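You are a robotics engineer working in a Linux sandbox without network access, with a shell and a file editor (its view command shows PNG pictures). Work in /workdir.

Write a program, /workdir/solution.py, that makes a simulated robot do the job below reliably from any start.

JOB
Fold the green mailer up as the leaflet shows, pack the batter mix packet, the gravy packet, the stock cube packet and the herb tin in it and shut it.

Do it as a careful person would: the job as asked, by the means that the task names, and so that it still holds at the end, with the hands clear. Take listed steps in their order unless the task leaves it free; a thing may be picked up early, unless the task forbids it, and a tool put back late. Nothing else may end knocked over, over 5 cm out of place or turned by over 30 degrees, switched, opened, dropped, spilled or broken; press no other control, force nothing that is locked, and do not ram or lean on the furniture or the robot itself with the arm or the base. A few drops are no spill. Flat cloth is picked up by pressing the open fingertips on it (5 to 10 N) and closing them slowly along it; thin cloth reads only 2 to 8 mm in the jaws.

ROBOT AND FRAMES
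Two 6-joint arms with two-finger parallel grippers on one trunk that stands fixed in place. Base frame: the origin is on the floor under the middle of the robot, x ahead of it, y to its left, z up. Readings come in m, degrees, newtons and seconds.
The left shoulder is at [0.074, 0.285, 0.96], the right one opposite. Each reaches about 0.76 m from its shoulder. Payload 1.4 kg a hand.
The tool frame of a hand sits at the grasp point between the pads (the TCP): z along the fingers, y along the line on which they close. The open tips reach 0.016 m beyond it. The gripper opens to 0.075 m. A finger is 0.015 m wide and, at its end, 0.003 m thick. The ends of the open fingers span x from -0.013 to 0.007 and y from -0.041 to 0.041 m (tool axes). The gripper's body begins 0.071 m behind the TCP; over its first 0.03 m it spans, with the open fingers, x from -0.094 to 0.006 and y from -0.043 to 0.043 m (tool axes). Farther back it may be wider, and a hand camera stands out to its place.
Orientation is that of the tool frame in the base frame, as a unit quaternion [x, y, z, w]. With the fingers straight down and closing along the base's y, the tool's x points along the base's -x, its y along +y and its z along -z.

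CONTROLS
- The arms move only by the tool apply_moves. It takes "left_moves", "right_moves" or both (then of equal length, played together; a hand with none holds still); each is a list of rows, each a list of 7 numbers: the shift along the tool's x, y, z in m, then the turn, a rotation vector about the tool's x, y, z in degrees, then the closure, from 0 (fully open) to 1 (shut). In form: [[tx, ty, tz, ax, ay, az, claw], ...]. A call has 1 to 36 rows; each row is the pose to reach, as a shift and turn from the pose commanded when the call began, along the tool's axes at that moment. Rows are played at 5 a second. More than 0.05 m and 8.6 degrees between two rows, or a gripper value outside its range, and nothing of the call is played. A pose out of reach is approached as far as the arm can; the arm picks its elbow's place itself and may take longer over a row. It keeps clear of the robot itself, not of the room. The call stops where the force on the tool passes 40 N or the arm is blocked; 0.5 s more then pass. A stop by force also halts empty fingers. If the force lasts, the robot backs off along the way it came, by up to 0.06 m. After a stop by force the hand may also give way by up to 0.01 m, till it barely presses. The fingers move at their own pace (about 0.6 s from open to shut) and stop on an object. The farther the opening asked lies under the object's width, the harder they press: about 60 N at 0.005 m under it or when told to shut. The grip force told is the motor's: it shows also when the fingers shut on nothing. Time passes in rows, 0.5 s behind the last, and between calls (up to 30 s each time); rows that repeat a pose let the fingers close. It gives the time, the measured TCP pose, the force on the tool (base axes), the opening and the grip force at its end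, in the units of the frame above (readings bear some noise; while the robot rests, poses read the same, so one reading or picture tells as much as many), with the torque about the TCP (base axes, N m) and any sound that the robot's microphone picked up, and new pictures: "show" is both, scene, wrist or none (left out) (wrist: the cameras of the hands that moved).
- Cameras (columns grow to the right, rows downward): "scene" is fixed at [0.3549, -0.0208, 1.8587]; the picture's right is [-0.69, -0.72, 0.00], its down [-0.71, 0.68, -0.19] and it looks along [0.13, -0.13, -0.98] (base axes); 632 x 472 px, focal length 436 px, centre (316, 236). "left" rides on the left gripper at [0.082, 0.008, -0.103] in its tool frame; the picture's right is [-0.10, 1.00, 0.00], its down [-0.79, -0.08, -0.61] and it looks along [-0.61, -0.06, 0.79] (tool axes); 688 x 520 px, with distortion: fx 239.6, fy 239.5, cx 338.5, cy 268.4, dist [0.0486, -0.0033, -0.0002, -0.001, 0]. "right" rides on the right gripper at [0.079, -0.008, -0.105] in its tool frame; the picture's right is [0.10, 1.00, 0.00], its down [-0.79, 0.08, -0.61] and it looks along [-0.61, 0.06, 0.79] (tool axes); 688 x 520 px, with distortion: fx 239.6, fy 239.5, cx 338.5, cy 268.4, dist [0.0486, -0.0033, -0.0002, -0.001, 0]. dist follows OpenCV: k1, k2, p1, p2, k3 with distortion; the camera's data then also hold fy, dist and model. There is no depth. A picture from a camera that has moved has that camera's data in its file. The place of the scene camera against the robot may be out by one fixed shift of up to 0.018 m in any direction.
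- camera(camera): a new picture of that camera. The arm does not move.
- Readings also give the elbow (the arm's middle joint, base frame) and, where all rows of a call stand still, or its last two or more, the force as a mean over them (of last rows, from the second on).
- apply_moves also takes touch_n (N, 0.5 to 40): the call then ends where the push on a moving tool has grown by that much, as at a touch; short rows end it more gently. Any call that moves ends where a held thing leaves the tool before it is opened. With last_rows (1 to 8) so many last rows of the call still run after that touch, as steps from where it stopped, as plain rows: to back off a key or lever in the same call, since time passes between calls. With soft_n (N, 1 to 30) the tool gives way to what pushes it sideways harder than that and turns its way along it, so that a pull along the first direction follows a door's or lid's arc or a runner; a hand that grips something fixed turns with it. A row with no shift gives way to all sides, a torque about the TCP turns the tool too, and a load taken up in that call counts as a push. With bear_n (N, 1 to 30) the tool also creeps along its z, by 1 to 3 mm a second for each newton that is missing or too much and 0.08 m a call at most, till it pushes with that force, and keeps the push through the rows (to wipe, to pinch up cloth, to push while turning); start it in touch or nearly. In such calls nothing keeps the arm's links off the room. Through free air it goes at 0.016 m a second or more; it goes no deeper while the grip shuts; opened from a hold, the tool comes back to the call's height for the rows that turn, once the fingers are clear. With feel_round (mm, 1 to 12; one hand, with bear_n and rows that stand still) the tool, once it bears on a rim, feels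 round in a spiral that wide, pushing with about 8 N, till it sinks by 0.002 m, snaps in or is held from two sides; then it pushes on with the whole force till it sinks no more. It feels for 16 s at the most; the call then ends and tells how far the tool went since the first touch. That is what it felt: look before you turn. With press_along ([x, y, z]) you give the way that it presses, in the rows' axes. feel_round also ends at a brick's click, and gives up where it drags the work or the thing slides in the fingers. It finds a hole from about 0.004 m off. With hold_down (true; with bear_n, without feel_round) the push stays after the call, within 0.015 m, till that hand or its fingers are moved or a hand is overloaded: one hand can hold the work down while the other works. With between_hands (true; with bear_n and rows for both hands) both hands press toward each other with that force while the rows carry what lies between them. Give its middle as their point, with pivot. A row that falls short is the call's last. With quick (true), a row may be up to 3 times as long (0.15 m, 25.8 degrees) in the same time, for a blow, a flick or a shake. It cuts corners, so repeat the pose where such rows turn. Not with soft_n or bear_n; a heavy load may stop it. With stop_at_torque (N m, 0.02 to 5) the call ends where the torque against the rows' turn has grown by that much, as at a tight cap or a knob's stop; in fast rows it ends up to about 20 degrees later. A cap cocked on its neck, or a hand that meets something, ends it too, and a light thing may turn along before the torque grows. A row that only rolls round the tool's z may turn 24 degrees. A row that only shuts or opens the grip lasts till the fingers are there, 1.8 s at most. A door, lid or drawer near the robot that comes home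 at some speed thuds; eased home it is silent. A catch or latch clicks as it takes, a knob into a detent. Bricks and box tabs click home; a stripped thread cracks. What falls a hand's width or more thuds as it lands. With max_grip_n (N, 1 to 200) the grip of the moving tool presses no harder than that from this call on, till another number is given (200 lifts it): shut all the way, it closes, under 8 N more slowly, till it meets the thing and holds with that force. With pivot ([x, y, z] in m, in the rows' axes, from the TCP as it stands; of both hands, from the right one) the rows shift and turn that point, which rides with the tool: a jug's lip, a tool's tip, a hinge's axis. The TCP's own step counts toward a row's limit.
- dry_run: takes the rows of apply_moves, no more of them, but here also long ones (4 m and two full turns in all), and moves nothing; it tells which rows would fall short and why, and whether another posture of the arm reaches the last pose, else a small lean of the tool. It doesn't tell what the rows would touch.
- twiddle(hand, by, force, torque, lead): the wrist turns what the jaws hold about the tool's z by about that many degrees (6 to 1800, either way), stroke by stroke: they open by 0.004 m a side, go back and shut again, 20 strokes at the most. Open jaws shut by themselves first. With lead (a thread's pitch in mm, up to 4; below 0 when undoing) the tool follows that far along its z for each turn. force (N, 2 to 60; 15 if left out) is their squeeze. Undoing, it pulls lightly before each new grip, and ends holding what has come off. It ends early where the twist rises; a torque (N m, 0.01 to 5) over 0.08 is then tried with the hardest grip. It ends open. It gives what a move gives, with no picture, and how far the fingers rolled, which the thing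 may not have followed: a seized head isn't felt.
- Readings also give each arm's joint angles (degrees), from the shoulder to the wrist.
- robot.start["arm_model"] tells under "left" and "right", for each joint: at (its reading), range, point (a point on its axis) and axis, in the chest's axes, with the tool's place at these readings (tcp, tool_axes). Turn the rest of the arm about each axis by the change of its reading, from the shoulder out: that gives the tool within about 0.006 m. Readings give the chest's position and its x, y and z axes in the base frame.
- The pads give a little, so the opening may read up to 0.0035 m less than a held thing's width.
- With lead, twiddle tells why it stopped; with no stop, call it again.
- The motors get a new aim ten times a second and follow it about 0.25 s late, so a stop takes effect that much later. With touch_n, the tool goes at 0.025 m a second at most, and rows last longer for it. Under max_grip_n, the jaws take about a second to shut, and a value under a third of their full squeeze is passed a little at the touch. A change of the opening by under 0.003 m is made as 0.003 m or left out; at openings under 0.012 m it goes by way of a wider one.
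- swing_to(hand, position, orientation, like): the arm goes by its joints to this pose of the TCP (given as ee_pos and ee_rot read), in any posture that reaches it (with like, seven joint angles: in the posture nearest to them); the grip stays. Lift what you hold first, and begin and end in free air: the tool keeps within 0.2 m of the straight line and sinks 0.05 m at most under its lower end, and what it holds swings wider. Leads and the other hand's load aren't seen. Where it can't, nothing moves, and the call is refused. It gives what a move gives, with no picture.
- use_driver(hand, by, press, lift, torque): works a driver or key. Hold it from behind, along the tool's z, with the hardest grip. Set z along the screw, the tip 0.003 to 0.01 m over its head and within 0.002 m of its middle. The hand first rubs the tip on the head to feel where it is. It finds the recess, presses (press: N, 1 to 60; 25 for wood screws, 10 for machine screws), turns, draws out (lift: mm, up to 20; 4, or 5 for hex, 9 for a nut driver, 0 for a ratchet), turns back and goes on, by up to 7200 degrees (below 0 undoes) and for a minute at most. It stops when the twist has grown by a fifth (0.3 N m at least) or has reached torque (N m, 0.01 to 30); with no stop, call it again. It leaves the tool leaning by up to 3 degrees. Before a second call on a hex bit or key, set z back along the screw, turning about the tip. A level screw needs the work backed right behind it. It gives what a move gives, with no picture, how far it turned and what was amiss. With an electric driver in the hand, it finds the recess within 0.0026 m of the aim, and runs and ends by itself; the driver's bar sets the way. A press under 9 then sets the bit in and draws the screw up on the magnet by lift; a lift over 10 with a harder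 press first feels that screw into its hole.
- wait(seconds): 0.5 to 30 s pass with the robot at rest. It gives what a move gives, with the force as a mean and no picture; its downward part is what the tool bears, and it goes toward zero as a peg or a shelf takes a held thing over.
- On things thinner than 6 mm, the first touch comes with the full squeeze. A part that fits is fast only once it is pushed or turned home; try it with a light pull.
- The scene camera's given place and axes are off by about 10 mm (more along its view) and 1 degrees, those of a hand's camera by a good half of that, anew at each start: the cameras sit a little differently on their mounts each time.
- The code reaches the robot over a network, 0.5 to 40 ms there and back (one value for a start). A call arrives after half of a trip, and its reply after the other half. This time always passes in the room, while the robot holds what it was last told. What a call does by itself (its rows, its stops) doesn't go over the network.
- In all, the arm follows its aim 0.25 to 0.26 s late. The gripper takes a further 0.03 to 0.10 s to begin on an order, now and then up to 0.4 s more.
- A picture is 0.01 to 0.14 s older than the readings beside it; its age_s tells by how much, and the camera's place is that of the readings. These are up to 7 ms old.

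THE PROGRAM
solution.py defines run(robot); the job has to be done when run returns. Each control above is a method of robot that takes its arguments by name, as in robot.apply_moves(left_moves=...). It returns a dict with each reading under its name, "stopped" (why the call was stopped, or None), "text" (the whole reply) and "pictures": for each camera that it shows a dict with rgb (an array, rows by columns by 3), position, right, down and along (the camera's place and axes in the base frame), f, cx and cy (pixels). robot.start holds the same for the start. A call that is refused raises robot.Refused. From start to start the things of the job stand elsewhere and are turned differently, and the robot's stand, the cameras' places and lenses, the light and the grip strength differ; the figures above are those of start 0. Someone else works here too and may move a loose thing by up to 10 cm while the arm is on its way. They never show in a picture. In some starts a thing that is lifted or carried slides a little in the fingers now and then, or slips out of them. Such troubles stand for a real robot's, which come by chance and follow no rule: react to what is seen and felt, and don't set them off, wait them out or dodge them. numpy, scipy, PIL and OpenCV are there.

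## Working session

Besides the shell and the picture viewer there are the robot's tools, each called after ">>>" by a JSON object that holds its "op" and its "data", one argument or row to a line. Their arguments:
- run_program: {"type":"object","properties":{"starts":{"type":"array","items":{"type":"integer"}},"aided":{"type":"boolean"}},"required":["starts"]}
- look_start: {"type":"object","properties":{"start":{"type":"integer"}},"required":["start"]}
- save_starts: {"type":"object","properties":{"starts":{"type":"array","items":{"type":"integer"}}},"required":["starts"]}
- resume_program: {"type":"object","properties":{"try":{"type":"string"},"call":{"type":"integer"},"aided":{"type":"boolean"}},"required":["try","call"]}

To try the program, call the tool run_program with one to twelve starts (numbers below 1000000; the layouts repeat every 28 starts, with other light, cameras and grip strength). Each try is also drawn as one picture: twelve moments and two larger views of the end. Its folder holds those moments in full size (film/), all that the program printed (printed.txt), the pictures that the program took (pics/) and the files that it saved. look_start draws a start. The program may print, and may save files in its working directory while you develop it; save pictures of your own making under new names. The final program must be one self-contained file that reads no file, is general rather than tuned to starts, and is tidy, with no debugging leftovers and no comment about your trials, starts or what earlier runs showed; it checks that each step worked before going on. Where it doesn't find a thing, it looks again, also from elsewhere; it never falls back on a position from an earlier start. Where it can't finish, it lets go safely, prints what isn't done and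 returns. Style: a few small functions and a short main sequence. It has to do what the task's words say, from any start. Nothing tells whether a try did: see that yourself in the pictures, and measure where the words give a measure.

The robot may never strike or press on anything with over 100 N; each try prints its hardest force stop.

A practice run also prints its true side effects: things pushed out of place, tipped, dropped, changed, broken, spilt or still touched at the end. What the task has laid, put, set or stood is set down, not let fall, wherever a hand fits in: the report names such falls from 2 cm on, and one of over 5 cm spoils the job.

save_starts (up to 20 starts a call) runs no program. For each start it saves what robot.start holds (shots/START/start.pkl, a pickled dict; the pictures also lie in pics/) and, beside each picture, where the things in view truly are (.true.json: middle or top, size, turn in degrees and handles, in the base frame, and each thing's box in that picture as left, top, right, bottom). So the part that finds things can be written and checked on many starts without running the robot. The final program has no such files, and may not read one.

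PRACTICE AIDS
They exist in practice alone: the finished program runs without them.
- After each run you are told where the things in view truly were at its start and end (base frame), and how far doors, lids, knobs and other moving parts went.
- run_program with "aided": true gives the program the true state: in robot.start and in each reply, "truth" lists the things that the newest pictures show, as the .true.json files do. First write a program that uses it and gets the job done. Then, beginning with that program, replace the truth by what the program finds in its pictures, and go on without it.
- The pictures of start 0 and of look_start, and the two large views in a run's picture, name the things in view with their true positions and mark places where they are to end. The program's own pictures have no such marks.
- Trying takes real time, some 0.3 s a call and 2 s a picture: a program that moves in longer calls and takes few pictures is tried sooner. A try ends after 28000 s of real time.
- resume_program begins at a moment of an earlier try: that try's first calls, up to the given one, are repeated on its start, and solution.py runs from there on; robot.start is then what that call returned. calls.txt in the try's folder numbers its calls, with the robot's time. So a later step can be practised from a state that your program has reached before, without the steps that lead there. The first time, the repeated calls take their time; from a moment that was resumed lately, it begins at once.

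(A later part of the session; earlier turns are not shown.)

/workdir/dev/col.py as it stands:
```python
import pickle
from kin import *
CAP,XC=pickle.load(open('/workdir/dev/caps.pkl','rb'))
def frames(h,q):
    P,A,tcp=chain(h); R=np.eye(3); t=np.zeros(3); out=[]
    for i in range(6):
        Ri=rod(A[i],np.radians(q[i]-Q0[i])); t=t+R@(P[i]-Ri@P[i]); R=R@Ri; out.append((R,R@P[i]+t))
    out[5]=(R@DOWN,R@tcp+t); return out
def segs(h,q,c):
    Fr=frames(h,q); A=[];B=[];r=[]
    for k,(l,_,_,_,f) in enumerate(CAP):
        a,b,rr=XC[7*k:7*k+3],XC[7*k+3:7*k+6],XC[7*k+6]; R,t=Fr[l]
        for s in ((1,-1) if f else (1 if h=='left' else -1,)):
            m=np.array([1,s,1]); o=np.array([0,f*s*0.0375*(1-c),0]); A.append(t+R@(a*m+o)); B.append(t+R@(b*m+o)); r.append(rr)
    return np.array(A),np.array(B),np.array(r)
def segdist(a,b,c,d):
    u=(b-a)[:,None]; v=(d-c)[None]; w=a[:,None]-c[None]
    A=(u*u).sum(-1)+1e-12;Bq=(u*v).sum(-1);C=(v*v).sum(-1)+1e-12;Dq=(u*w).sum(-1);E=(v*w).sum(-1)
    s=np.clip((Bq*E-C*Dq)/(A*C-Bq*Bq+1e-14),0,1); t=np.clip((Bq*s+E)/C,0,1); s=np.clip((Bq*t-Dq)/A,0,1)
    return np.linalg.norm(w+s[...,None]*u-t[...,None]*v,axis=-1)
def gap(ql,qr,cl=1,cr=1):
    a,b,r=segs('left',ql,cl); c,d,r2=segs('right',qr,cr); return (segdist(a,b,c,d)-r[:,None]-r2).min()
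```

```bash
cd /workdir; cat src/d_rig.py
```

```text
# ---------------------------------------------------------------- moving the arms

Aim = namedtuple('Aim', 'place rot gap force', defaults=[None] * 4)
NO_FORCE = vec(0, 0, 0)


def between(a, b, share):
    return Aim(a.place + share * (b.place - a.place), blend(a.rot, b.rot, share),
               a.gap + share * (b.gap - a.gap), a.force + share * (b.force - a.force))


def shifted(aim, shift):
    return aim._replace(place=aim.place + shift)


def rows_needed(a, b, step, turn_step, force_step):
    return int(1 + 0.999 * max(np.linalg.norm(b.place - a.place) / step,
                               np.linalg.norm(turn_between(a.rot, b.rot)) / turn_step,
                               np.linalg.norm(b.force - a.force) / force_step))


def in_rows(starts, paths, *limits):
    """Cut the arms' paths into equally many rows. What an aim leaves out stays as it was."""
    rows = [starts]
    for k in range(max(map(len, paths.values()))):
        last = rows[-1]
        aims = {arm: Aim(*(old if new is None else np.array(new, float)
                           for old, new in zip(last[arm], path[min(k, len(path) - 1)])))
                for arm, path in paths.items()}
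        count = max(rows_needed(last[arm], aims[arm], *limits) for arm in aims)
        rows += [{arm: between(last[arm], aims[arm], (n + 1) / count) for arm in aims} for n in range(count)]
    return rows[1:]


class Arm:
    """Leads a point of the tool through aims in the mailer's frame. An aim's force is what the point should exert."""

    def __init__(self, rig, hand):
        self.rig, self.hand, self.side = rig, hand, SIDE[hand]
        self.point, self.gap = FINGERTIP, min(self.opening(), FULL_GAP)
        self.start_afresh()

    def start_afresh(self):
        self.joints = self.reading()
        self.told = Aim(*read_pose(self.rig.reply, self.hand), self.gap, NO_FORCE)
        self.force, self.trend, self.trim = NO_FORCE, np.zeros(6), np.zeros(6)

    @property
    def other(self):
        return self.rig.arms[OTHER[self.hand]]

    def mirrored(self, x, y, z):
        """A place on this arm's side of the mailer."""
        return vec(self.side * x, y, z)

    def reading(self):
        return read_joints(self.rig.reply, self.hand)

    def opening(self):
        return self.rig.reply[self.hand + '_finger_gap'] * 1000

    def errors(self, joints):
        return self.rig.tracker.joint_errors(self.hand, joints)

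    def aim_at(self, joints):
        pose, axes = posture(self.hand, joints + self.errors(joints)), self.rig.axes()
        return Aim(self.rig.from_base(pose.tcp + pose.rot @ self.point), axes.T @ pose.rot, self.gap, self.force @ axes)

    def aim(self):
        return self.aim_at(self.joints)

    def felt_place(self):
        return self.aim_at(self.reading()).place

    def joints_at(self, aim):
        return nearest_joints(self.hand, self.rig.to_base(aim.place), self.rig.axes() @ aim.rot, self.point, self.errors)

    def lead_with(self, across=0.0):
        """Lead the middle between the fingertips from now on, or a point that far toward one of them."""
        self.point = FINGERTIP + vec(0, across, 0)

    def levers(self):
        pose = posture(self.hand, self.joints)
        return np.cross(pose.axes, pose.tcp + pose.rot @ self.point - pose.points)

    def order(self, aim):
        """The pose to ask for, so that the soft, sticky joints bring the point to the aim."""
        joints = self.joints_at(aim)
        self.trend = np.clip(self.trend + np.clip((joints - self.joints) / 0.3, -1, 1), -1, 1)
        self.joints, self.gap, self.force = joints, aim.gap, self.rig.axes() @ aim.force
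        friction = vec(0.35, 0.5 + 0.09 * abs(weight_torques(self.hand, joints)[1]), 0.6, 0.7, 0.65, 0.6)
        asked = joints + friction * self.trend + self.levers() @ self.force / JOINT_STIFFNESS + self.trim
        return Aim(*posture(self.hand, np.clip(asked, JOINT_LOW, JOINT_HIGH))[:2], aim.gap, NO_FORCE)

    def catch_up(self, most):
        """Ask for more where a joint trails, up to what makes a force of `most`."""
        limit = most * np.linalg.norm(self.levers(), axis=1) / JOINT_STIFFNESS + 0.7
        self.trim = np.clip(self.trim + 0.7 * (self.joints - self.reading()), -limit, limit)

    def row(self, order):
        shift = (order.place - self.told.place) @ self.told.rot / 1000
        return np.r_[shift, turn_between(self.told.rot, order.rot), np.clip(1 - order.gap / FULL_GAP, 0, 1)].tolist()

    def move(self, *aims, **options):
        self.rig.move({self: aims}, **options)

    def grip(self, gap, force=None, rows=6):
        """Move the fingers alone."""
        self.gap = gap
        self.rig.play([{self: self.told._replace(gap=gap)}] * rows, force)

    def crowding(self, aims, with_others=True):
        """A measure of how near the arm comes to its limits, the table and the trunk, the mailer and the other arm."""
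        shape, total = self.rig.tracker.shape(), 0
        others, other_radii = arm_balls(self.other.hand, self.other.joints, self.other.gap)
        for aim in aims:
            joints = joints_for(self.hand, self.rig.to_base(aim.place - aim.rot @ self.point), self.rig.axes() @ aim.rot)
            middles, radii = arm_balls(self.hand, joints, aim.gap)
            distances = [middles[:, 2] - TABLE - 25, box_distance(middles, *TRUNK)]
            if with_others:
                distances += [shape.distance(middles), np.min(cdist(middles, others) - other_radii, axis=1)]
            room = np.min(distances - radii, axis=1)
            total += np.sum(np.maximum(25 - room, 0) ** 2) + np.clip(5 - joint_room(joints), 0, 20) ** 2
        return total

    def route(self, places, goal):
        """Aims through the places, the tool turning on the way as its joints would."""
        way = np.cumsum([0, *np.linalg.norm(np.diff(places, axis=0), axis=1) + 1])
        change = self.joints_at(goal) - self.joints
        shares = np.union1d(np.linspace(0, 1, int(2 + max(way[-1] / 35, abs(change).max() / 12))), way / way[-1])
        return [Aim(vec(*(np.interp(share * way[-1], way, column) for column in np.transpose(places))),
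                    self.aim_at(self.joints + share * change).rot, goal.gap if share > 0.3 else self.gap, NO_FORCE)
                for share in shares[1:]]

    def travel(self, goal):
        """Go through free air by the roomiest of a few ways."""
        start, end = self.aim().place, goal.place
        aside = self.mirrored(max(230, *self.side * vec(start[0], end[0])), -30, max(140, (start[2] + end[2]) / 2))
        ways = [[], [aside], [start + 60 * UP, aside], [aside, end + 60 * UP]]
        for height in max(start[2], end[2]) + vec(0, 40, 90):
            ways.append([vec(*start[:2], height), vec(*end[:2], height)])
        routes = [self.route([start, *way, end], goal) for way in ways]
        touched = self.rig.touched
        self.move(*min(routes, key=lambda aims: self.crowding(aims) + 10 * len(aims)), step=40, turn_step=7.5, hold=2)
        self.rig.touched = touched

    def approach(self, goal):
        """Go near the work, and take a closer look from there."""
        self.travel(goal)
        self.rig.glance(self.hand)

    def withdraw(self, gap=None, shift=75 * UP):
        """Ease off, let go, and draw back."""
        self.move(Aim(force=NO_FORCE), force_step=6, hold=2)
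        if gap:
            self.grip(gap, rows=3)
        self.move(shifted(self.aim(), shift), hold=0)

    def stand_back(self):
        self.lead_with()
        self.travel(WATCHING[self.hand])


WATCHING = {'left': Aim(vec(-170, -10, 170), lean(150, 10, 35), 0),
            'right': Aim(vec(200, -40, 150), lean(160, 170, 30), 0)}


class Rig:
    """The robot, and what it knows of the mailer."""

    def __init__(self, robot):
        self.robot, self.reply = robot, robot.start
        self.tracker, self.touched, self.unsure = Tracker(), False, []
        self.spot, self.listening_to, self.clicks = None, None, Counter()
        self.arms = {hand: Arm(self, hand) for hand in SIDE}
        self.left, self.right = self.arms.values()

    def axes(self):
        return rz(self.tracker.frame()[1])

    def to_base(self, place):
        return self.tracker.frame()[0] + place @ self.axes().T

    def from_base(self, place):
        return (place - self.tracker.frame()[0]) @ self.axes()

    def local(self, aim):
        """An aim in the base frame, with its height taken from the table, as one in the mailer's frame."""
        return aim._replace(place=self.from_base(aim.place + TABLE * UP), rot=self.axes().T @ aim.rot)

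    def angle(self, crease):
        return self.tracker[crease][0]

    def shape(self, changes=()):
        """The mailer in its own frame, with some of its creases at other angles."""
        return Shape({**self.tracker.angles(), **dict(changes)})

    def view(self, camera):
        return View(camera, self.robot.camera(camera=camera)['pictures'][camera], self.reply)

    def expect(self, crease, angle):
        """Take a crease to be at this angle, till the next full look has tried the others too."""
        self.tracker.assume(crease, angle, 8)
        self.unsure.append(crease)

    def glance(self, hand):
        if not self.tracker.update([self.view(hand)], [], self.touched):
            self.touched = True
            self.look()
        self.touched = False

    def look(self):
        """Fit the model to new pictures from the scene camera and from each hand that isn't pressing."""
        views = [self.view('scene')] + [self.view(hand) for hand, arm in self.arms.items() if not arm.force.any()]
        if not self.tracker.update(views, self.unsure, self.touched):
            raise Stopped("the pictures don't show the mailer as expected")
        self.touched, self.unsure = False, []
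        return views

    def wait(self, seconds):
        self.note(self.robot.wait(seconds=seconds))

    def note(self, reply):
        self.reply = reply
        self.clicks[self.listening_to] += reply.get('heard', '').count('click')

    def play(self, orders, grip=None):
        """Send rows of orders. Card that gives in the jaws reads as a lost grip, so go on after such a stop."""
        options = {'max_grip_n': grip} if grip else {}
        for _ in range(4):
            wanted = {arm: arm.told for arm in self.arms.values()}
            paths = {arm: [row[arm] for row in orders] for arm in orders[0]}
            orders = in_rows({arm: arm.told for arm in paths}, paths, 48, 8.4, 1)
            while orders:
                moves = {arm.hand + '_moves': [arm.row(row[arm]) for row in orders[:36]] for arm in paths}
                self.note(self.robot.apply_moves(**moves, **options))
                if self.reply['stopped']:
                    break
                for arm in paths:
                    arm.told = orders[:36][-1][arm]
                orders = orders[36:]
            if not orders:
                return
            if 'left the tool' not in self.reply['stopped']:
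                break
            done = int(re.search(r'row (\d+)', self.reply['stopped'])[1]) - 1
            orders = [{**wanted, **row} for row in orders[min(done, len(orders) - 1):]]
            for arm in wanted:
                arm.told = Aim(*read_pose(self.reply, arm.hand), orders[0][arm].gap, NO_FORCE)
        for arm in self.arms.values():
            arm.start_afresh()
        raise Stopped(self.reply['stopped'])

    def move(self, paths, step=25, turn_step=5, force_step=2, hold=1, track=0, most=4, keep=False, grip=None):
        """Lead the arms along their paths. With `track`, make up for their lag after every so many rows."""
        rows = in_rows({arm: arm.aim() for arm in paths}, paths, step, turn_step, force_step)
        rows += rows[-1:] * hold
        self.touched = True
        for arm in paths:
            arm.trim = arm.trim * bool(track or keep)
        for first in range(0, len(rows), track or len(rows)):
            self.play([{arm: arm.order(aim) for arm, aim in row.items()} for row in rows[first:][:track or None]], grip)
            for arm in paths if track else ():
                arm.catch_up(most)
```

```bash
cd /workdir; cat src/e_fold.py src/g_main.py
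```

```text
# ---------------------------------------------------------------- finding and placing the mailer

SQUARE_ON = -90.0
BEST_SPOT = vec(385, 180, TABLE)
SURVEY = (
    {'left': ((340, 370, 130), (-90, -90, 15)), 'right': ((350, -60, 130), (90, 90, 15))},
    {'left': ((330, 300, 150), (0, 0, 20)), 'right': ((330, -10, 140), (20, 60, 30))},
    {'left': ((390, 280, 120), (80, -90, 40)), 'right': ((390, 20, 120), (-40, 80, 42))},
)


def until(rig, done, action, *arguments):
    """Do something, with more effort each time, till new pictures show that it is done."""
    for effort in range(4):
        if done():
            return
        try:
            action(rig, *arguments, effort)
        except Stopped as stop:
            print(f'Stopped in {action.__name__}: {stop}')
            let_go(rig)
        for arm in rig.arms.values():
            arm.stand_back()
        rig.look()
    if not done():
        raise Unfinished(action.__name__.replace('_', ' ') + " didn't work")


def let_go(rig):
    for arm in rig.arms.values():
        if arm.aim().place[2] < 200 and arm.force.any() or arm.crowding([arm.aim()]) > 200:
            arm.withdraw(gap=min(arm.opening() + 25, FULL_GAP) if arm.opening() > 1 else None)


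def survey(rig):
    """Find the mailer, and look at it from several sides to learn the arms' errors."""
    rig.tracker.assume('place', [*BEST_SPOT[:2], SQUARE_ON], vec(20, 20, 5))
    rig.tracker.locate(View('scene', rig.reply['pictures']['scene'], rig.reply), 180)
    views = []
    for poses in SURVEY:
        for hand, (place, leaning) in poses.items():
            rig.arms[hand].travel(rig.local(Aim(vec(*place), lean(*leaning), 0)))
        views += rig.look()
    rig.spot = free_spot(rig.tracker, views)


def free_spot(tracker, views):
    """A place for the flat mailer in good reach of both arms and clear of what isn't bare table."""
    grid = np.array([(x, y, TABLE) for x in range(310, 740, 8) for y in range(-110, 420, 8)])
    votes = np.zeros(len(grid))
    for view in views:
        lens = tracker.lens(view)[0]
        seen = view.shows(lens, tracker.balls(view), grid) & (tracker.shape().distance(grid) > 10)
        columns, rows = np.int32(view.pixels(lens, grid[seen])).T
        warmth = np.log(view.rgb[rows, columns] + 10.0) @ vec(1, 0, -1)
        if seen.any():
            votes[seen] += np.where(warmth < np.percentile(warmth, 65) - 0.22, 1, -1)
    taken = grid[votes > 0]
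    spots = [BEST_SPOT + vec(x, y, 0) for x in range(-30, 1, 6) for y in range(0, 81, 8)]
    return min(spots, key=lambda spot: np.sum(Shape({}, spot, SQUARE_ON).distance(taken) < 28)
               + np.linalg.norm(spot - BEST_SPOT) / 6)


def on_spot(rig):
    origin, yaw = rig.tracker.frame()
    return np.linalg.norm(origin - rig.spot) < 16 and cos(yaw - SQUARE_ON) > cos(5)


def toward_spot(rig, share):
    """The shift and turn that take the mailer a share of the way to its spot."""
    yaw = rig.tracker.frame()[1]
    return share * rig.from_base(rig.spot), rz(share * atan(sin(SQUARE_ON - yaw), cos(SQUARE_ON - yaw)))


def reaching(arm, place):
    """Shut fingers at a place: upright near the shoulder, and leaning out farther from it."""
    away = arm.rig.axes().T @ (arm.rig.to_base(place) - vec(60, -300 * arm.side, 0))
    bearing = atan(away[1], away[0])
    return Aim(place, lean(bearing, bearing, np.interp(np.hypot(*away[:2]), [420, 620], [0, 42])), 0)


def slide_blank(rig, effort):
    """Catch the flat blank between two fingertips in opposite notches, and slide it to its spot."""
    def at(diagonal, clear, height, shares=(0,)):
        notch = vec(166 + clear, diagonal * (64 + clear), 0)
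        return {arm: [reaching(arm, shift + arm.side * rot @ notch + height * UP)
                      for shift, rot in (toward_spot(rig, share) for share in shares)] for arm in rig.arms.values()}

    whole_way = np.linspace(0, 1, 7)
    diagonal = min((-1, 1), key=lambda d: sum(arm.crowding(aims, False) for arm, aims in at(d, 15, 40, whole_way).items()))
    for arm, (aim,) in at(diagonal, 24, 80).items():
        arm.travel(aim)
    rig.look()
    rig.move(at(diagonal, 24, 15))
    rig.move({arm: [aim, Aim(force=-2 * UP)] for arm, (aim,) in at(diagonal, 24, 0).items()}, step=6, track=2, most=1)
    rig.move(at(diagonal, -effort, 0), step=5, track=2, most=2)
    rig.move(at(diagonal, -effort, 0, whole_way), step=8, track=3, most=2)
    rig.move({arm: [aim._replace(force=NO_FORCE)] for arm, (aim,) in at(diagonal, 12, 3, [1]).items()}, step=8)
    rig.move(at(diagonal, 15, 60, [1]), hold=0)
    rig.tracker.assume('place', [*rig.spot[:2], SQUARE_ON], vec(10, 10, 3))


def carry_to_spot(rig, effort):
    arm = rig.left
    grip_front(arm, 40, 3)
    held = arm.aim()
    path = [Aim(shift + rot @ held.place + 2 * UP, rot @ held.rot, force=NO_FORCE)
            for shift, rot in (toward_spot(rig, share) for share in (0, 0.5, 1))]
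    arm.move(*path, step=10, turn_step=3, track=2, most=7 + effort, hold=3)
    rig.tracker.assume('place', [*rig.spot[:2], SQUARE_ON], vec(10, 10, 3))
    arm.withdraw(gap=30)


# ---------------------------------------------------------------- holding the mailer

def press_on(arm, aim, force):
    """Set the fingertips down on the card and keep pressing."""
    arm.lead_with()
    arm.approach(shifted(aim, 40 * (UP - aim.rot[:, 2])))
    arm.move(Aim(aim.place + 10 * UP), step=15, track=3)
    arm.move(aim, Aim(force=-3 * UP), step=4, track=2, most=1.5)
    arm.move(Aim(force=-force * UP), force_step=4, hold=2, keep=True)


def grip_front(arm, x, force):
    """Take the front wall by its top, hold it upright and press it down."""
    def at(angle):
        outward = 90 + 90 * arm.side
        return Aim(arm.rig.shape({'front': angle}).point('front', arm.side * x, -106.5),
                   rx(90 - angle) @ lean(outward, outward, 31))

    arm.lead_with()
    arm.approach(shifted(at(arm.rig.angle('front')), 75 * UP)._replace(gap=38))
    arm.move(at(arm.rig.angle('front')), step=15, track=3)
    arm.grip(0, 50)
    arm.move(at(89)._replace(force=-force * UP), force_step=3)


def hold_back_upright(rig):
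    """Pull the back wall up by its left ear, and press that ear down on the floor."""
    def at(angle):
        return Aim(rig.shape({'back': angle}).point('left back ear', -147, 93.5), lean(90, 90, 38))

    arm = rig.left
    arm.approach(shifted(at(rig.angle('back')), vec(0, -28, 68))._replace(gap=34))
    arm.move(at(rig.angle('back')), step=15, track=3)
    arm.grip(0, 8)
    arm.move(*(at(angle)._replace(force=vec(0, -2, -4)) for angle in np.linspace(rig.angle('back'), 88, 3)[1:]),
             step=5, track=2, hold=2)
    arm.move(Aim(force=-14 * UP), force_step=3, hold=3, grip=50)
    rig.expect('back', 89)


# ---------------------------------------------------------------- the front and back walls

def pinch_up(rig, crease, edge, rot, effort):
    """Stand one finger behind a flat panel's crease, and prise its free edge up with the other."""
    arm, panel = rig.left, PANELS[crease]
    out = heading(panel.outward)
    gap = min((edge - vec(*panel.hinge, 0)) @ out + 8, FULL_GAP)
    outer_finger = np.sign(rot[:, 1] @ out) * gap / 2

    def tipped(angle):
        return turn(np.cross(out, UP) * angle) @ rot

    arm.lead_with(outer_finger)
    arm.approach(Aim(edge + 10 * out + 60 * UP, tipped(-9), gap))
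    arm.move(Aim(edge + 10 * out + 18 * UP))
    arm.move(Aim(edge + 10 * out), Aim(force=-3 * UP), step=6, track=2, most=1)
    arm.move(Aim(edge - 5 * out), step=4, track=2, most=2)
    arm.move(Aim(rot=tipped(-2)), turn_step=4, keep=True)
    press, squeeze = 16 + 3 * effort, 11 + 2 * effort
    arm.lead_with(-0.53 * outer_finger)
    arm.move(Aim(force=-press * UP), force_step=4)
    arm.grip(0, squeeze)
    arm.lead_with(-outer_finger * arm.opening() / gap)
    arm.move(Aim(force=-0.35 * squeeze * out - press * UP), Aim(rot=tipped(34 if crease == 'front' else 48)), turn_step=2.5)
    rig.expect(crease, 20)
    arm.grip(FULL_GAP, rows=3)
    start = arm.aim().place
    arm.move(Aim(force=NO_FORCE), Aim(start + 30 * UP + 10 * out, tipped(22)), Aim(start + 70 * UP, rot), force_step=5, hold=0)


def raise_front(rig, effort):
    """Get a finger under the lifted edge and push the wall far past upright, as it springs back."""
    def at(angle, clear=0.0):
        rot = lean(0, 45, np.interp(angle, [45, 135], [6, 25]))
        if angle > 85:
            return Aim(vec(-30, -66.5 - 54 * cos(angle - 2), 1.5 + 54 * sin(angle - 2)), rot, FULL_GAP, NO_FORCE)
        edge = vec(-30, -67.5 - clear - 65 * cos(angle), 1.5 + 65 * sin(max(angle, 12)))
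        return Aim(edge + 12 * rot[:, 2], rot, FULL_GAP, NO_FORCE)

    def pushing(angle):
        way = angle + np.interp(angle, [15, 70], [45, 0])
        return at(angle)._replace(force=np.interp(angle, [30, 60, 100, 150], [7, 4, 3, 6]) * vec(0, sin(way), cos(way)))

    arm = rig.left
    press_on(rig.right, Aim(vec(40, 30, 3), lean(100, 170, 40), 0), 18)
    arm.lead_with(-FULL_GAP / 2)
    arm.approach(shifted(at(rig.angle('front'), 10), 55 * UP))
    start = min(rig.angle('front'), 85)
    arm.move(at(start, 10), step=12, track=3)
    arm.move(at(start)._replace(force=vec(0, 5, 0)), step=5)
    rig.expect('front', 89)
    arm.move(*map(pushing, np.linspace(start + 5, 151 + 2 * effort, 16)), step=10, track=2, most=5, hold=3)
    rig.wait(3)
    arm.move(*map(at, (130, 100, 85, 70)), Aim(at(70, 5).place + 50 * UP), step=15, force_step=4, hold=0)
    rig.right.withdraw()


def fold_front(rig, effort):
    until(rig, lambda: rig.angle('front') > 9, pinch_up, 'front', vec(-40, -131, 0), lean(0, 0, 12))
    raise_front(rig, effort)


def hold_floor(rig):
    press_on(rig.right, Aim(vec(85, -25, 3), lean(200, 178, 28), 0), 17)


def lift_lid(rig, effort):
    """Slip a finger under the lid's lifted wing and swing the lid up once, so that it stays off the table."""
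    def at(angle):
        bearing = np.interp(angle, [10, 50], [40, 15])
        return Aim(vec(-105, 66.5 + 145 * cos(angle), 3 + 145 * sin(angle)), lean(90 + bearing, bearing, 64))

    until(rig, lambda: rig.angle('left wing') > 14, pinch_up, 'left wing', vec(-152.3, 208, 0), lean(90, 90, 20))
    arm, rot = rig.left, at(0).rot
    hold_floor(rig)
    arm.lead_with(-np.sign(rot[2, 1]) * FULL_GAP / 2)
    arm.approach(Aim(vec(-165, 170, 70), rot, FULL_GAP))
    arm.move(Aim(vec(-165, 170, 22)))
    arm.move(Aim(vec(-160, 175, 4)), step=5, track=2, most=2)
    arm.move(Aim(vec(-108, 212, 4)), step=8, track=3, most=2)
    rig.expect('back', 25)
    arm.move(*map(at, range(6, 67 + 6 * effort, 6)), step=16, track=3)
    rig.wait(3)
    arm.move(at(50), at(35), at(20), Aim(at(20).place + vec(-80, -20, 0)), hold=0)
    rig.right.withdraw()


def raise_back(rig, effort):
    """Reach under the lid and push it over toward the front wall."""
    def at(angle, x=-78):
        bearing = np.interp(angle, [20, 60, 120], [25, 10, 0])
        return Aim(vec(x, 66.5 + 120 * cos(angle), 3 + 120 * sin(angle)),
                   lean(90 + bearing, bearing, np.interp(angle, [90, 150], [58, 45])), 0)

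    def push(start, top, end):
        arm.move(*map(at, np.arange(top, start, -8)[::-1]), step=18, track=3)
        rig.wait(3)
        arm.move(*map(at, np.arange(end, top, 10)[::-1]))

    until(rig, lambda: rig.angle('back') > 16, lift_lid)
    arm, start = rig.left, max(rig.angle('back') - 18, 6)
    hold_floor(rig)
    arm.approach(shifted(at(start, -180), 35 * UP))
    arm.move(at(start, -175), at(start), step=18, track=3)
    rig.expect('back', 60)
    push(start, 103, 45)
    rig.right.withdraw()
    press_on(rig.right, Aim(vec(160, -25, 3), lean(100, 180, 34), 0), 19)
    push(45, 139, 65)
    arm.move(Aim(at(65).place + vec(-110, 0, 20), lean(115, 25, 50)), hold=0)
    rig.expect('back', 68)
    rig.right.withdraw()


def fold_long_walls(rig):
    until(rig, lambda: on_spot(rig) or rig.angle('front') > 9, slide_blank)
    until(rig, lambda: rig.angle('front') > 84, fold_front)
    until(rig, lambda: rig.angle('back') > 50, raise_back)


# ---------------------------------------------------------------- ears and wings

FLAPS = {   # where a finger pushes each flap, and how the tool leans at first and at last
    'left front ear': ((-149, -90.5), lean(170, 0, 10), lean(170, 0, 10)),
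    'right front ear': ((149, -90.5), lean(180, 180, 30), lean(180, 180, 30)),
    'left back ear': ((-149, 88), lean(110, 15, 42), lean(160, 90, 40)),
    'right back ear': ((149, 88), lean(90, 180, 42), lean(48, 115, 39)),
    'left wing': ((-141.5, 201), lean(110, 15, 38), lean(140, 80, 42)),
    'right wing': ((141.5, 201), lean(90, 180, 42), lean(55, 115, 42)),
}


def fold_flap(arm, name, effort):
    """Push a flap round its crease, far enough to spring back to a right angle."""
    rig, (spot, first_lean, last_lean) = arm.rig, FLAPS[name]

    def at(angle, clear=5):
        giving = {'lid': np.interp(angle, [0, 25, 90, 155], [0, 6, 0, -18])} if 'wing' in name else {}
        shape = rig.shape({name: angle, **giving})
        place, crease = shape.point(name, *spot, -clear), shape.hinges[CREASES.index(name)][1]
        return Aim(place + crease * max(24 - place[2], 0) / crease[2],
                   blend(first_lean, last_lean, np.clip((angle - 25) / 115, 0, 1)), 0)

    start, top = rig.angle(name) - 18, (158 if 'wing' in name else 151) + 3 * effort
    arm.approach(shifted(at(start, 20), -70 * first_lean[:, 2]))
    arm.move(at(start, 20), step=20, hold=0)
    rig.expect(name, 90)
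    arm.move(*map(at, np.linspace(start + 10, top, 12)), step=13, turn_step=8, track=2, hold=2)
    rig.wait(3)
    arm.move(*map(at, range(135, 69, -16)), step=20, turn_step=8, hold=0)
    arm.move(shifted(arm.aim(), 25 * UP - 55 * arm.aim().rot[:, 2]), hold=0)


def fold_flaps(rig, arm, names, effort):
    grip_front(arm.other, 80 if arm.side > 0 else 74, 9)
    for name in names:
        if rig.angle(name) < 80:
            fold_flap(arm, name, effort)
    arm.other.withdraw(gap=30)


def fold_on_both_sides(rig, *flaps):
    for arm in (rig.right, rig.left):
        names = [f'{arm.hand} {flap}' for flap in flaps]
        until(rig, lambda: on_spot(rig), carry_to_spot)
        until(rig, lambda: min(map(rig.angle, names)) >= 80, fold_flaps, arm, names)


# ---------------------------------------------------------------- the side walls

def lift_side_edge(rig, arm, effort):
    """Press on the flat side's edge and draw it up by friction, till its end stays off the table."""
    def lifting(inward, up, push, lift):
        return Aim(edge + arm.mirrored(-inward, 0, up), lean(90, 90 + 90 * arm.side, 10 + inward / 4),
                   force=arm.mirrored(-push, 0, lift))

    def countering(push):
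        return Aim(force=holding + arm.mirrored(0.6 * push, 0, 0))

    holding, press = arm.other.aim().force, 7.5 + effort
    beside = Aim(arm.mirrored(258, -10, 0), lean(90, 90 + 90 * arm.side, 10), 0)
    arm.approach(shifted(beside, 70 * UP))
    arm.move(Aim(beside.place + 14 * UP))
    arm.move(beside, Aim(force=-2 * UP), step=5, track=2, most=1)
    edge = arm.mirrored(246, -10, arm.felt_place()[2])
    rig.move({arm: [lifting(0, 0, 2, -2), lifting(0, 0, press, -1.5)], arm.other: [Aim(), countering(press)]}, step=4)
    edge[0] = arm.felt_place()[0]
    path = [(1, 8, press, 0.7), (2, 16, press, 1.5), (4, 26, press, 2), (8, 37, press, 1), (14, 47, press, 0),
            (22, 55, 7, -1), (31, 61, 6, -1.5), (42, 65, 5, -2)]
    rig.expect(arm.hand + ' top', 30)
    rig.expect(arm.hand + ' outer', 2)
    rig.move({arm: [lifting(*row) for row in path], arm.other: [countering(row[2]) for row in path]},
             step=5, force_step=3, hold=5)
    rig.move({arm: [Aim(arm.aim().place + arm.mirrored(15, 0, -20), force=NO_FORCE), Aim(arm.mirrored(270, -10, 35))],
              arm.other: [countering(0)]}, step=10, force_step=5)


def roll_side(rig, arm):
    """Raise the outer wall from below, and bend the inner wall over the ears between the open jaws."""
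    outer, top, inner = (f'{arm.hand} {part}' for part in ('outer', 'top', 'inner'))

    def leaning(tilt, forward=28):
        return rx(forward) @ lean(90, 90 + 90 * arm.side, tilt)

    def raising(angle, reach, tilt, force):
        shape = Shape({outer: angle})
        return Aim(shape.point(outer, arm.side * (108 + reach), -12, -4),
                   leaning(tilt, np.interp(angle, [30, 90], [0, 28])), 0, force * shape.inward(outer))

    def bending(top_angle, inner_angle, reach, tilt, gap, force):
        shape, rot = Shape({outer: 90, top: top_angle, inner: inner_angle}), leaning(tilt)
        place = shape.point(inner, arm.side * (180 + reach), -12, -2) - arm.side * gap / 2 * rot[:, 1]
        return Aim(place, rot, gap, force * shape.inward(inner))

    arm.move(Aim(arm.mirrored(258, -12, 9), leaning(42, 0), 0), step=12, track=3, grip=15)
    for crease in (outer, top, inner):
        rig.expect(crease, 90)
    path = [raising(*row) for row in ((3.5, 125, 42, 0), (5, 92, 42, 0), (12, 84, 42, 2), (22, 68, 40, 4), (32, 56, 38, 5),
                                      (45, 54, 35, 4), (60, 54, 32, 4), (75, 54, 28, 4), (90, 54, 25, 4), (90, 72, 25, 3))]
    arm.move(*path, step=10, turn_step=8, track=2, hold=0)
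    path = [bending(*row) for row in ((35, 8, 25, 24, 30, 4), (45, 10, 40, 24, 55, 4), (58, 10, 40, 23, 60, 4),
                                      (72, 10, 40, 20, 64, 4), (86, 10, 40, 18, 66, 4), (100, 10, 40, 15, 66, 4),
                                      (100, 25, 42, 12, 63, 3), (96, 42, 44, 8, 58, 3), (90, 60, 44, 5, 46, 3),
                                      (86, 78, 42, 1, 32, 3))]
    arm.move(*path, step=10, turn_step=8, track=2, hold=0)
    for squeeze in (25, 35, 45, 55):
        arm.move(Aim(arm.mirrored(104, -12, 32), leaning(0), 0, NO_FORCE), step=4, hold=6, grip=squeeze)
        if arm.opening() < 12:
            break


def seat_side(rig, arm):
    """Stroke the doubled wall down between the jaws, and press on its top, till both tabs have clicked."""
    arm.grip(18, rows=3)
    arm.move(Aim(arm.mirrored(105, -10, 38)), step=10, track=2)
    arm.grip(0, 8)
    arm.move(Aim(arm.mirrored(105, -10, 22)), step=2, hold=2)
    arm.withdraw(gap=38)
    if rig.clicks[arm.hand] < 2:
        press_on(arm, Aim(arm.mirrored(102, -5, 70), lean(180, 90 + 90 * arm.side, 20), 38), 16)
        arm.withdraw()


def flatten_left_wing(rig, effort):
    """Bend the wing that lifted the lid back out of the side wall's way."""
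    arm, rot = rig.left, lean(160, 75, 40)
    grip_front(rig.right, 45, 13)
    arm.approach(Aim(vec(-150, 0, 165), rot, 0))
    rig.expect('left wing', 0)
    arm.move(Aim(vec(-138, 30, 148)), Aim(vec(-138, 100 + 5 * effort, 148)), step=12, track=3)
    rig.wait(2)
    arm.move(Aim(vec(-140, 40, 150)), Aim(vec(-170, 0, 165)), hold=0)
    rig.right.withdraw(gap=30)


def fold_side(rig, arm, effort):
    if arm is rig.right:
        grip_front(rig.right, 74, 6)
        hold_back_upright(rig)
        rig.right.withdraw(gap=30)
    else:
        until(rig, lambda: rig.angle('left wing') < 7, flatten_left_wing)
        grip_front(rig.right, 45, 13)
    rig.listening_to = arm.hand
    for harder in range(4):
        if rig.shape().point(arm.hand + ' inner', arm.side * 243, 0)[2] > 18:
            roll_side(rig, arm)
            seat_side(rig, arm)
            break
        lift_side_edge(rig, arm, effort + harder)
        rig.look()
    arm.other.withdraw(gap=30)


def side_is_home(rig, hand):
    return rig.angle(hand + ' outer') > 82 and rig.clicks[hand] >= 2


def fold_side_walls(rig):
    for arm in (rig.right, rig.left):
        until(rig, lambda: on_spot(rig), carry_to_spot)
        until(rig, lambda: side_is_home(rig, arm.hand), fold_side, arm)


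# ---------------------------------------------------------------- the tuck flap and the lid

OVER_LID = lean(180, 0, 15)


def hold_right_wall(rig):
    press_on(rig.right, Aim(vec(105, 25, 68), lean(90, 175, 35), 0), 18)


def crease_tuck(rig, effort):
    """Take the tuck flap by its faces and twist it forward."""
    def at(angle, gap=0, press=4):
        lid = np.interp(angle, [40, 80], [0, -6])
        shape = Shape({'back': 90, 'lid': lid, 'tuck': angle - lid})
        return Aim(shape.point('tuck', 10, 274.7), rx(angle) @ OVER_LID, gap, -press * UP)

    arm = rig.left
    hold_right_wall(rig)
    astride = at(8, 52, 0)
    arm.approach(shifted(astride, vec(-140, 0, 45)))
    arm.move(Aim(astride.place + vec(-70, 0, 15)), astride, step=16, track=3)
    arm.grip(0, 40)
    rig.expect('tuck', 46)
    arm.move(*map(at, np.linspace(18, 80 + 3 * effort, 6)), step=12, turn_step=6, track=3, hold=3)
    rig.wait(2)
    arm.move(at(55, 0, 0), turn_step=8, force_step=4)
    arm.withdraw(30, -65 * arm.aim().rot[:, 2])
    rig.right.withdraw()


def swing_lid_shut(rig, effort):
    """Fold the tuck flap under with one finger, carry the lid down with both in the jaws, and press it home."""
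    def folding(angle, force=0.0, clear=3):
        shape = Shape({'back': 90, 'lid': np.interp(angle, [50, 85, 140], [upright, 3, 0]), 'tuck': angle})
        place = shape.point('tuck', 25, np.interp(angle, [50, 90], [292, 298.7]), -clear) + rx(5) @ vec(0, 32, 0)
        return Aim(place, rx(5) @ OVER_LID, 64, force * (shape.inward('tuck') - UP / 3))

    def carrying(angle, tilt, gap, force, inward=0):
        shape = Shape({'back': 90.5, 'lid': angle})
        return Aim(shape.point('lid', 25, 224.7, -2) - rx(tilt) @ vec(0, gap / 2, 0), rx(tilt) @ OVER_LID, gap,
                   force * shape.inward('lid') - inward * rx(angle) @ UP)

    until(rig, lambda: rig.angle('tuck') > 35, crease_tuck)
    arm, start, upright = rig.left, rig.angle('tuck'), rig.angle('back') + rig.angle('lid') - 90
    hold_right_wall(rig)
    arm.approach(shifted(folding(start, 0, 22), 15 * UP))
    arm.move(folding(start, 0, 22), folding(start), step=10, track=3)
    rig.expect('lid', 90)
    rig.expect('tuck', 90)
    arm.move(*(folding(angle, np.interp(angle, [55, 90], [0, 5])) for angle in np.linspace(start + 20, 140, 6)),
             step=8, track=2)
    arm.move(carrying(2, 4, 38, 2, 5), step=4, track=3, hold=0, grip=40)
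    arm.move(*(carrying(angle, max(4, angle - 28), 38, 4, 3) for angle in np.linspace(10, 62, 7)), step=12, track=2)
    arm.move(carrying(74, 40, 38, 4, 2), step=6, track=2)
    arm.move(carrying(75, 20, 50, 4), carrying(75, 0, 72, 4), step=4, track=2)
    arm.move(carrying(81, 0, 75, 4), carrying(87, 0, 75, 5), carrying(90, 0, 75, 12), step=5, track=2, force_step=3, hold=2)
    arm.withdraw()
    rig.right.withdraw()


def shut_lid(rig):
    until(rig, lambda: rig.angle('back') + rig.angle('lid') > 170, swing_lid_shut)


# ---------------------------------------------------------------- the job

STEPS = (
    ('find the mailer', survey),
    ('fold the front and back walls', fold_long_walls),
    ('fold the ears in', lambda rig: fold_on_both_sides(rig, 'front ear', 'back ear')),
    ('fold the side walls', fold_side_walls),
    ("fold the lid's wings", lambda rig: fold_on_both_sides(rig, 'wing')),
    ('fold the tuck flap and shut the lid', shut_lid),
)


def run(robot):
    rig = Rig(robot)
    for number, (_, step) in enumerate(STEPS):
        try:
            step(rig)
        except (Unfinished, Stopped, robot.Refused) as trouble:
            print(f'Gave up ({trouble}). Not done:', '; '.join(name for name, _ in STEPS[number:]))
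            let_go(rig)
            return
    print('The mailer is folded, packed and shut.')
```

```bash
cd /workdir; cat dev/wrap.py; cat dev/mk.sh; cat dev/ed.py; cat dev/vis.py; cat dev/mock2.py; wc -l runs/091_*/log.txt
```

```text
"""appended to the core for development runs: logging, saved views, checkpoints"""
import sys,os,pickle,traceback,time
sys.path.insert(0,'/workdir/dev')
from col import gap as _armgap
_TRUE={'front':'front wall','back':'back wall','lid':'lid','tuck':'tuck flap'}; _AB={'front':'F','back':'B','lid':'Lid','tuck':'Tk'}
for _h in SIDE:
    for _n,_a,_t in(('front ear','Fe','front ear'),('back ear','Be','back ear'),('wing','W','lid wing'),('outer','O','outer wall'),('top','T','wall top'),('inner','I','inner wall')):
        _TRUE[f'{_h} {_n}']=f'{_h} {_t}'; _AB[f'{_h} {_n}']=_h[0].upper()+_a
class _D: n=0; truth={}; shown={}; now={}; m=None; dep=0; t0=time.time(); where={}
def _log(*a):
    with open('log.txt','a') as f: print(*a,file=f)
def _f(v): return ' '.join(str(int(round(x))) for x in v)
def _tag():
    fr=sys._getframe(2); names=[]
    while fr:
        n=fr.f_code.co_name
        if not n.startswith(('_','<')) and n not in('move','until','run','grip'): names.append(n)
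        if n=='run': break
        fr=fr.f_back
    return '<'.join(names[:2] if names and names[0] in('withdraw','press_on','travel','approach') else names[:1])
class _Robot:
    def __init__(s,r): s.r=r; s.start=r.start; s.Refused=r.Refused; s.see(r.start)
    def see(s,r):
        _D.now={t['name'].replace('green mailer ',''):t for t in r.get('truth',[])}; _D.truth.update(_D.now)
    def __getattr__(s,k):
        def call(**kw):
            r=getattr(s.r,k)(**kw); _D.n+=1; s.see(r)
            for a,b in r.items():
                if 'out of reach' in a or 'leant' in a or a=='heard' or (a=='stopped' and b): _log(f'   !#{_D.n}',a[:40],str(b)[:110])
            if 'left_ee_pos' in r:
                g=_armgap(read_joints(r,'left'),read_joints(r,'right'),1-r['left_finger_gap']/.075,1-r['right_finger_gap']/.075)
                if g<.008: _log(f'   !#{_D.n} GAP',round(g*1000))
            return r
        return call
def _changes():
    t=''; m=_D.now.get('green mailer')
    if m:
        v=vec(m['centre'][0]*1000,m['centre'][1]*1000,m['yaw'])
        if _D.m is None: _D.m=v
        d=v-_D.m
        if abs(d).max()>1.9 or m['tilt']>2: t+=f" M+({_f(rz(-v[2])@vec(d[0],d[1],0)+d[2]*UP)} t{m['tilt']})"; _D.m=v
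    for k,n in _TRUE.items():
        if n in _D.now and abs(_D.now[n]['now']-_D.shown.get(k,0))>1.9: _D.shown[k]=_D.now[n]['now']; t+=f" {_AB[k]}={_D.shown[k]:.0f}"
    for n,x in _D.now.items():
        if 'packet' in n or 'tin' in n or 'tray' in n:
            v=vec(*(1000*vec(*x['centre'])-TABLE*UP),x.get('yaw',0),x.get('tilt',0))
            if abs(v-_D.where.setdefault(n,v)).max()>3: _D.where[n]=v; t+=f' {n[:5]}({_f(v)})'
    return t
def _state(arm):
    a,b=arm.aim(),arm.aim_at(arm.reading())
    return f"{arm.hand[0]}({_f(b.place)}) e({_f(b.place-a.place)}) F({_f(vec(*arm.rig.reply[arm.hand+'_contact_force'])@arm.rig.axes())}) g{arm.opening():.0f}"
_move,_grip,_update,_until,_near,_play=Rig.move,Arm.grip,Tracker.update,until,nearest_joints,Rig.play
def _m(s,paths,**k):
    _D.miss=0; _D.tag=_tag()
    try: _move(s,paths,**k)
    finally:
        c=_changes()
        if c or _D.miss or not _D.tag.startswith(('travel','withdraw')) or any(np.linalg.norm(a.felt_place()-a.aim().place)>14 for a in paths):
            _log(f'#{_D.n} {_D.tag}',' '.join(_state(a) for a in paths)+c,f'IK!{_D.miss:.0f}' if _D.miss else '')
def _p(s,orders,grip=None):
    _play(s,orders,grip)
    if any(v in getattr(_D,'tag','') for v in VERBOSE): _log(f'     #{_D.n}',' '.join(_state(a) for a in orders[0])+_changes())
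def _g(s,*a,**k):
    _D.tag=''; _grip(s,*a,**k)
    if not _tag().startswith('withdraw'): _log(f'#{_D.n} grip',_state(s)+_changes())
def _nj(hand,place,rot,point,errors):
    q=_near(hand,place,rot,point,errors); e=np.linalg.norm(turn_between(posture(hand,q+errors(q)).rot,rot))
    if e>1: _D.miss=max(getattr(_D,'miss',0),e)
    return q
def _u(T,views,unsure,touched):
    os.makedirs('v',exist_ok=True); t0=time.process_time()
    pack=lambda v:{**{k:(tuple(x) if k=='given' else x) for k,x in v.__dict__.items() if k not in('green','rgb')},'rgb':cv2.imencode('.png',v.rgb)[1]}
    pickle.dump(([pack(v) for v in views],{k:x for k,x in T.__dict__.items()},list(unsure),touched,_D.truth),open(f'v/{_D.n}.pkl','wb'))
    res=[]; st=Tracker.settle
    def spy(*a): res.append(st(*a)); return res[-1]
    tip=lambda v:(lambda P:rz(-T.frame()[1])@(P.tcp+P.rot@FINGERTIP-T.frame()[0]))(posture(v.camera,v.joints[v.camera]+T.joint_errors(v.camera,v.joints[v.camera])))
    a=tip(views[-1]) if views[-1].camera!='scene' else 0
    Tracker.settle=spy
    try: ok=_update(T,views,unsure,touched)
    finally: Tracker.settle=st
    t=f"#{_D.n} LOOK {''.join(v.camera[0] for v in views)} {' '.join(f'{x:.2f}' for x in res)}"
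    if len(views)==1 and views[0].camera!='scene': t+=f' d({_f(tip(views[0])-a)})'
    else: t+=f" at({_f(T['place'])})"
    m=_D.truth.get('green mailer')
    if m: t+=f" err({_f(T['place']-vec(m['centre'][0]*1000,m['centre'][1]*1000,m['yaw']))})"
    for k,n in _TRUE.items():
        tr=_D.truth.get(n,{}).get('now')
        if k in unsure or (tr is not None and abs(T[k][0]-tr)>7 and len(views)>1 and _AB[k][1:] not in('T','I')): t+=f" {_AB[k]}~{T[k][0]:.0f}"+(f"/{tr:.0f}" if tr is not None else '')
    _log(t+_changes()); return ok
def _save(rig,name):
    os.makedirs('st',exist_ok=True)
    arms={h:{k:(tuple(x) if k=='told' else x) for k,x in a.__dict__.items() if k!='rig'} for h,a in rig.arms.items()}
    own={k:x for k,x in rig.__dict__.items() if k not in('robot','arms','left','right','tracker')}; own['reply']={k:x for k,x in rig.reply.items() if k!='pictures'}
    pickle.dump((own,arms,rig.tracker.__dict__,_D.step,_D.n,_D.truth),open(f'st/{_D.n}.pkl','wb'))
    _log(f'== #{_D.n} {name} t={rig.reply["clock"]:.0f} real={time.time()-_D.t0:.0f}')
class _Halt(BaseException): pass
def until(rig,done,action,*args):
    def _act(*a):
        name=' '.join([action.__name__]+[x if isinstance(x,str) else x.hand for x in args if isinstance(x,(str,Arm))]+[str(a[-1])])
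        _save(rig,name)
        if STOP and re.search(STOP,name): raise _Halt
        action(*a)
    _act.__name__=action.__name__; _until(rig,done,_act,*args)
Rig.move,Arm.grip,Tracker.update,nearest_joints,Rig.play=_m,_g,_u,_nj,_p
def _load(rig,path):
    own,arms,T,first,_D.n,_D.truth=pickle.load(open(path,'rb')); rig.__dict__.update(own); rig.tracker.__dict__.update(T)
    for h,a in arms.items(): rig.arms[h].__dict__.update(a); rig.arms[h].told=Aim(*a['told'])
    _D.shown={k:_D.truth[n]['now'] for k,n in _TRUE.items() if n in _D.truth}; return first
def run(robot):
    rig=Rig(_Robot(robot)); first=_load(rig,RESUME) if RESUME else 0
    try:
        for _D.step in range(first,len(STEPS)):
            if _D.step in SKIP: continue
            if _D.step>first: _save(rig,'STEP '+STEPS[_D.step][0])
            STEPS[_D.step][1](rig)
        _save(rig,'END')
    except _Halt: pass
    except Exception as e: _log('EXC',repr(e),[(x.name,x.lineno) for x in traceback.extract_tb(e.__traceback__) if not x.name.startswith(('_','until'))][-4:])
    print(open('log.txt').read().strip().split('\n')[-1][:200])
RESUME=STOP=None; VERBOSE=(); SKIP=()
# usage: bash dev/mk.sh ["python lines"]  -> development solution.py
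cd /workdir; cat src/[a-z]_*.py > dev/core.py; cat dev/core.py dev/wrap.py > solution.py; echo "$1" >> solution.py
"""tiny edit helper: from ed import *; R('e_fold','old','new')"""
import glob
def path(k): return glob.glob(f'/workdir/src/{k}*.py')[0] if '/' not in k else k
def R(k,*pairs):
    p=path(k); s=open(p).read()
    for a,b in zip(pairs[::2],pairs[1::2]):
        if s.count(a)!=1: print('!! count',s.count(a),repr(a[:70]))
        s=s.replace(a,b)
    open(p,'w').write(s)
def D(k,start,end,new):
    "replace from start up to (not including) end"
    p=path(k); s=open(p).read(); a=s.index(start); b=s.index(end,a+1) if end else len(s); open(p,'w').write(s[:a]+new+s[b:])
import sys,pickle,json,time,glob,os; sys.path.insert(0,'/workdir/dev')
from core import *
from PIL import Image
np.set_printoptions(precision=2,suppress=True,linewidth=220)
TRUE={'front':'front wall','back':'back wall','lid':'lid','tuck':'tuck flap'}
for h in SIDE: TRUE.update({f'{h} front ear':f'{h} front ear',f'{h} back ear':f'{h} back ear',f'{h} wing':f'{h} lid wing',f'{h} outer':f'{h} outer wall',f'{h} top':f'{h} wall top',f'{h} inner':f'{h} inner wall'})
AB={'front':'F','back':'B','lid':'Lid','tuck':'Tk'}
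for h in SIDE: AB.update({f'{h} {n}':h[0].upper()+a for n,a in(('front ear','Fe'),('back ear','Be'),('wing','W'),('outer','O'),('top','T'),('inner','I'))})
def overlay(T,v):
    im=np.ascontiguousarray(v.rgb.copy()); lens=T.lens(v)[0]; E=v.edges(lens,T.shape(),T.balls(v)); st,S=v.edge_strength(lens,E,2)
    for u,o,s in zip(v.pixels(lens,E.points),E.open,S.max(axis=1,initial=0)):
        cv2.circle(im,(int(u[0]*16),int(u[1]*16)),18,((255,255,0) if o else (0,255,255)) if s>.035 else (255,0,255),-1,cv2.LINE_AA,4)
    return im if v.camera=='scene' else im[::-1,::-1]
def sheet(ims,name,cols=2,sc=1):
    ims=[cv2.resize(np.ascontiguousarray(i),None,fx=sc,fy=sc,interpolation=cv2.INTER_AREA) for i in ims]
    h,w=max(i.shape[0] for i in ims),max(i.shape[1] for i in ims); W=np.zeros((h*((len(ims)+cols-1)//cols),w*cols,3),np.uint8)
    for k,i in enumerate(ims): W[h*(k//cols):h*(k//cols)+i.shape[0],w*(k%cols):w*(k%cols)+i.shape[1]]=i
    Image.fromarray(W).save(f'/workdir/view/{name}.png')
def tip_in_box(T,h,q):
    P=posture(h,q+T.joint_errors(h,q)); o,yaw=T.frame(); return rz(-yaw)@(P.tcp+P.rot@FINGERTIP-o)
"""offline kinematic check of the dev solution.py: python3 dev/mock2.py START"""
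import sys,os,pickle,importlib.util,numpy as np
from scipy.spatial.transform import Rotation as Rot
sp=importlib.util.spec_from_file_location('sol','/workdir/solution.py'); S=importlib.util.module_from_spec(sp); sp.loader.exec_module(S)
class Mock:
    class Refused(Exception): pass
    def __init__(s,st):
        s.start=pickle.load(open(f'/workdir/shots/{st}/start.pkl','rb'))
        if S.RESUME: s.start.update(pickle.load(open(S.RESUME,'rb'))[0]['reply']); s.start.pop('truth',0); s.start.pop('heard',0)
        s.P={h:S.read_pose(s.start,h) for h in S.SIDE}; s.c={h:0 for h in s.P}; s.t=0; s.n=0; s.pics=0
    def reply(s):
        r=dict(s.start); r['clock']=s.t
        for h,(p,R) in s.P.items(): r[h+'_ee_pos']=list(p/1000); r[h+'_ee_rot']=list(Rot.from_matrix(R).as_quat()); r[h+'_finger_gap']=0.075*(1-s.c[h])
        return r
    def apply_moves(s,**kw):
        s.n+=1
        for h in s.P:
            rows=kw.get(h+'_moves')
            if rows is None: continue
            assert 1<=len(rows)<=36; p0,R0=s.P[h]; n=len(rows); worst=99
            for row in rows:
                p,R=p0+R0@np.array(row[:3])*1000,R0@S.turn(row[3:6])
                if np.linalg.norm(p-s.P[h][0])>50 or np.linalg.norm(S.turn_between(R,s.P[h][1]))>8.6: S._log('ROW TOO LONG',h)
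                assert 0<=row[6]<=1; s.P[h]=(p,R); s.c[h]=row[6]
                m,r=S.arm_balls(h,S.joints_for(h,p,R),75*(1-row[6])); worst=min(worst,(S.box_distance(m,*S.TRUNK)-r)[6:].min())
            if worst<5: S._log('   !TRUNK',h,round(worst))
        s.t+=0.5+0.2*n; return s.reply()
    def wait(s,seconds): s.n+=1; s.t+=seconds; return s.reply()
def look(rig):
    m.pics+=3; rig.touched,rig.unsure=False,[]; rig.clicks.update(left=2,right=2); return [S.View('scene',m.start['pictures']['scene'],m.start)]
def glance(rig,h): m.pics+=1
S.Rig.look,S.Rig.glance=look,glance
tr=S.Arm.move
def move(arm,*aims,**k):
    if k.get('step')==40:
        c=max(arm.crowding([a]) for a in aims)
        if c>500: S._log('   !CROWD',arm.hand,round(c),'ends',round(arm.crowding([arm.aim()])),round(arm.crowding(aims[-1:])),S._f(arm.aim().place),'->',S._f(aims[-1].place))
    tr(arm,*aims,**k)
S.Arm.move=move
os.makedirs('/tmp/mock',exist_ok=True); os.chdir('/tmp/mock')
if os.path.exists('log.txt'): os.remove('log.txt')
m=Mock(int(sys.argv[1])); S.run(m); print('mock done',m.n,'calls',m.pics,'pictures',round(m.t),'s')
  129 runs/091_start12/log.txt
  297 runs/091_start21/log.txt
  180 runs/091_start7/log.txt
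  345 runs/091_start9/log.txt
  951 total
```

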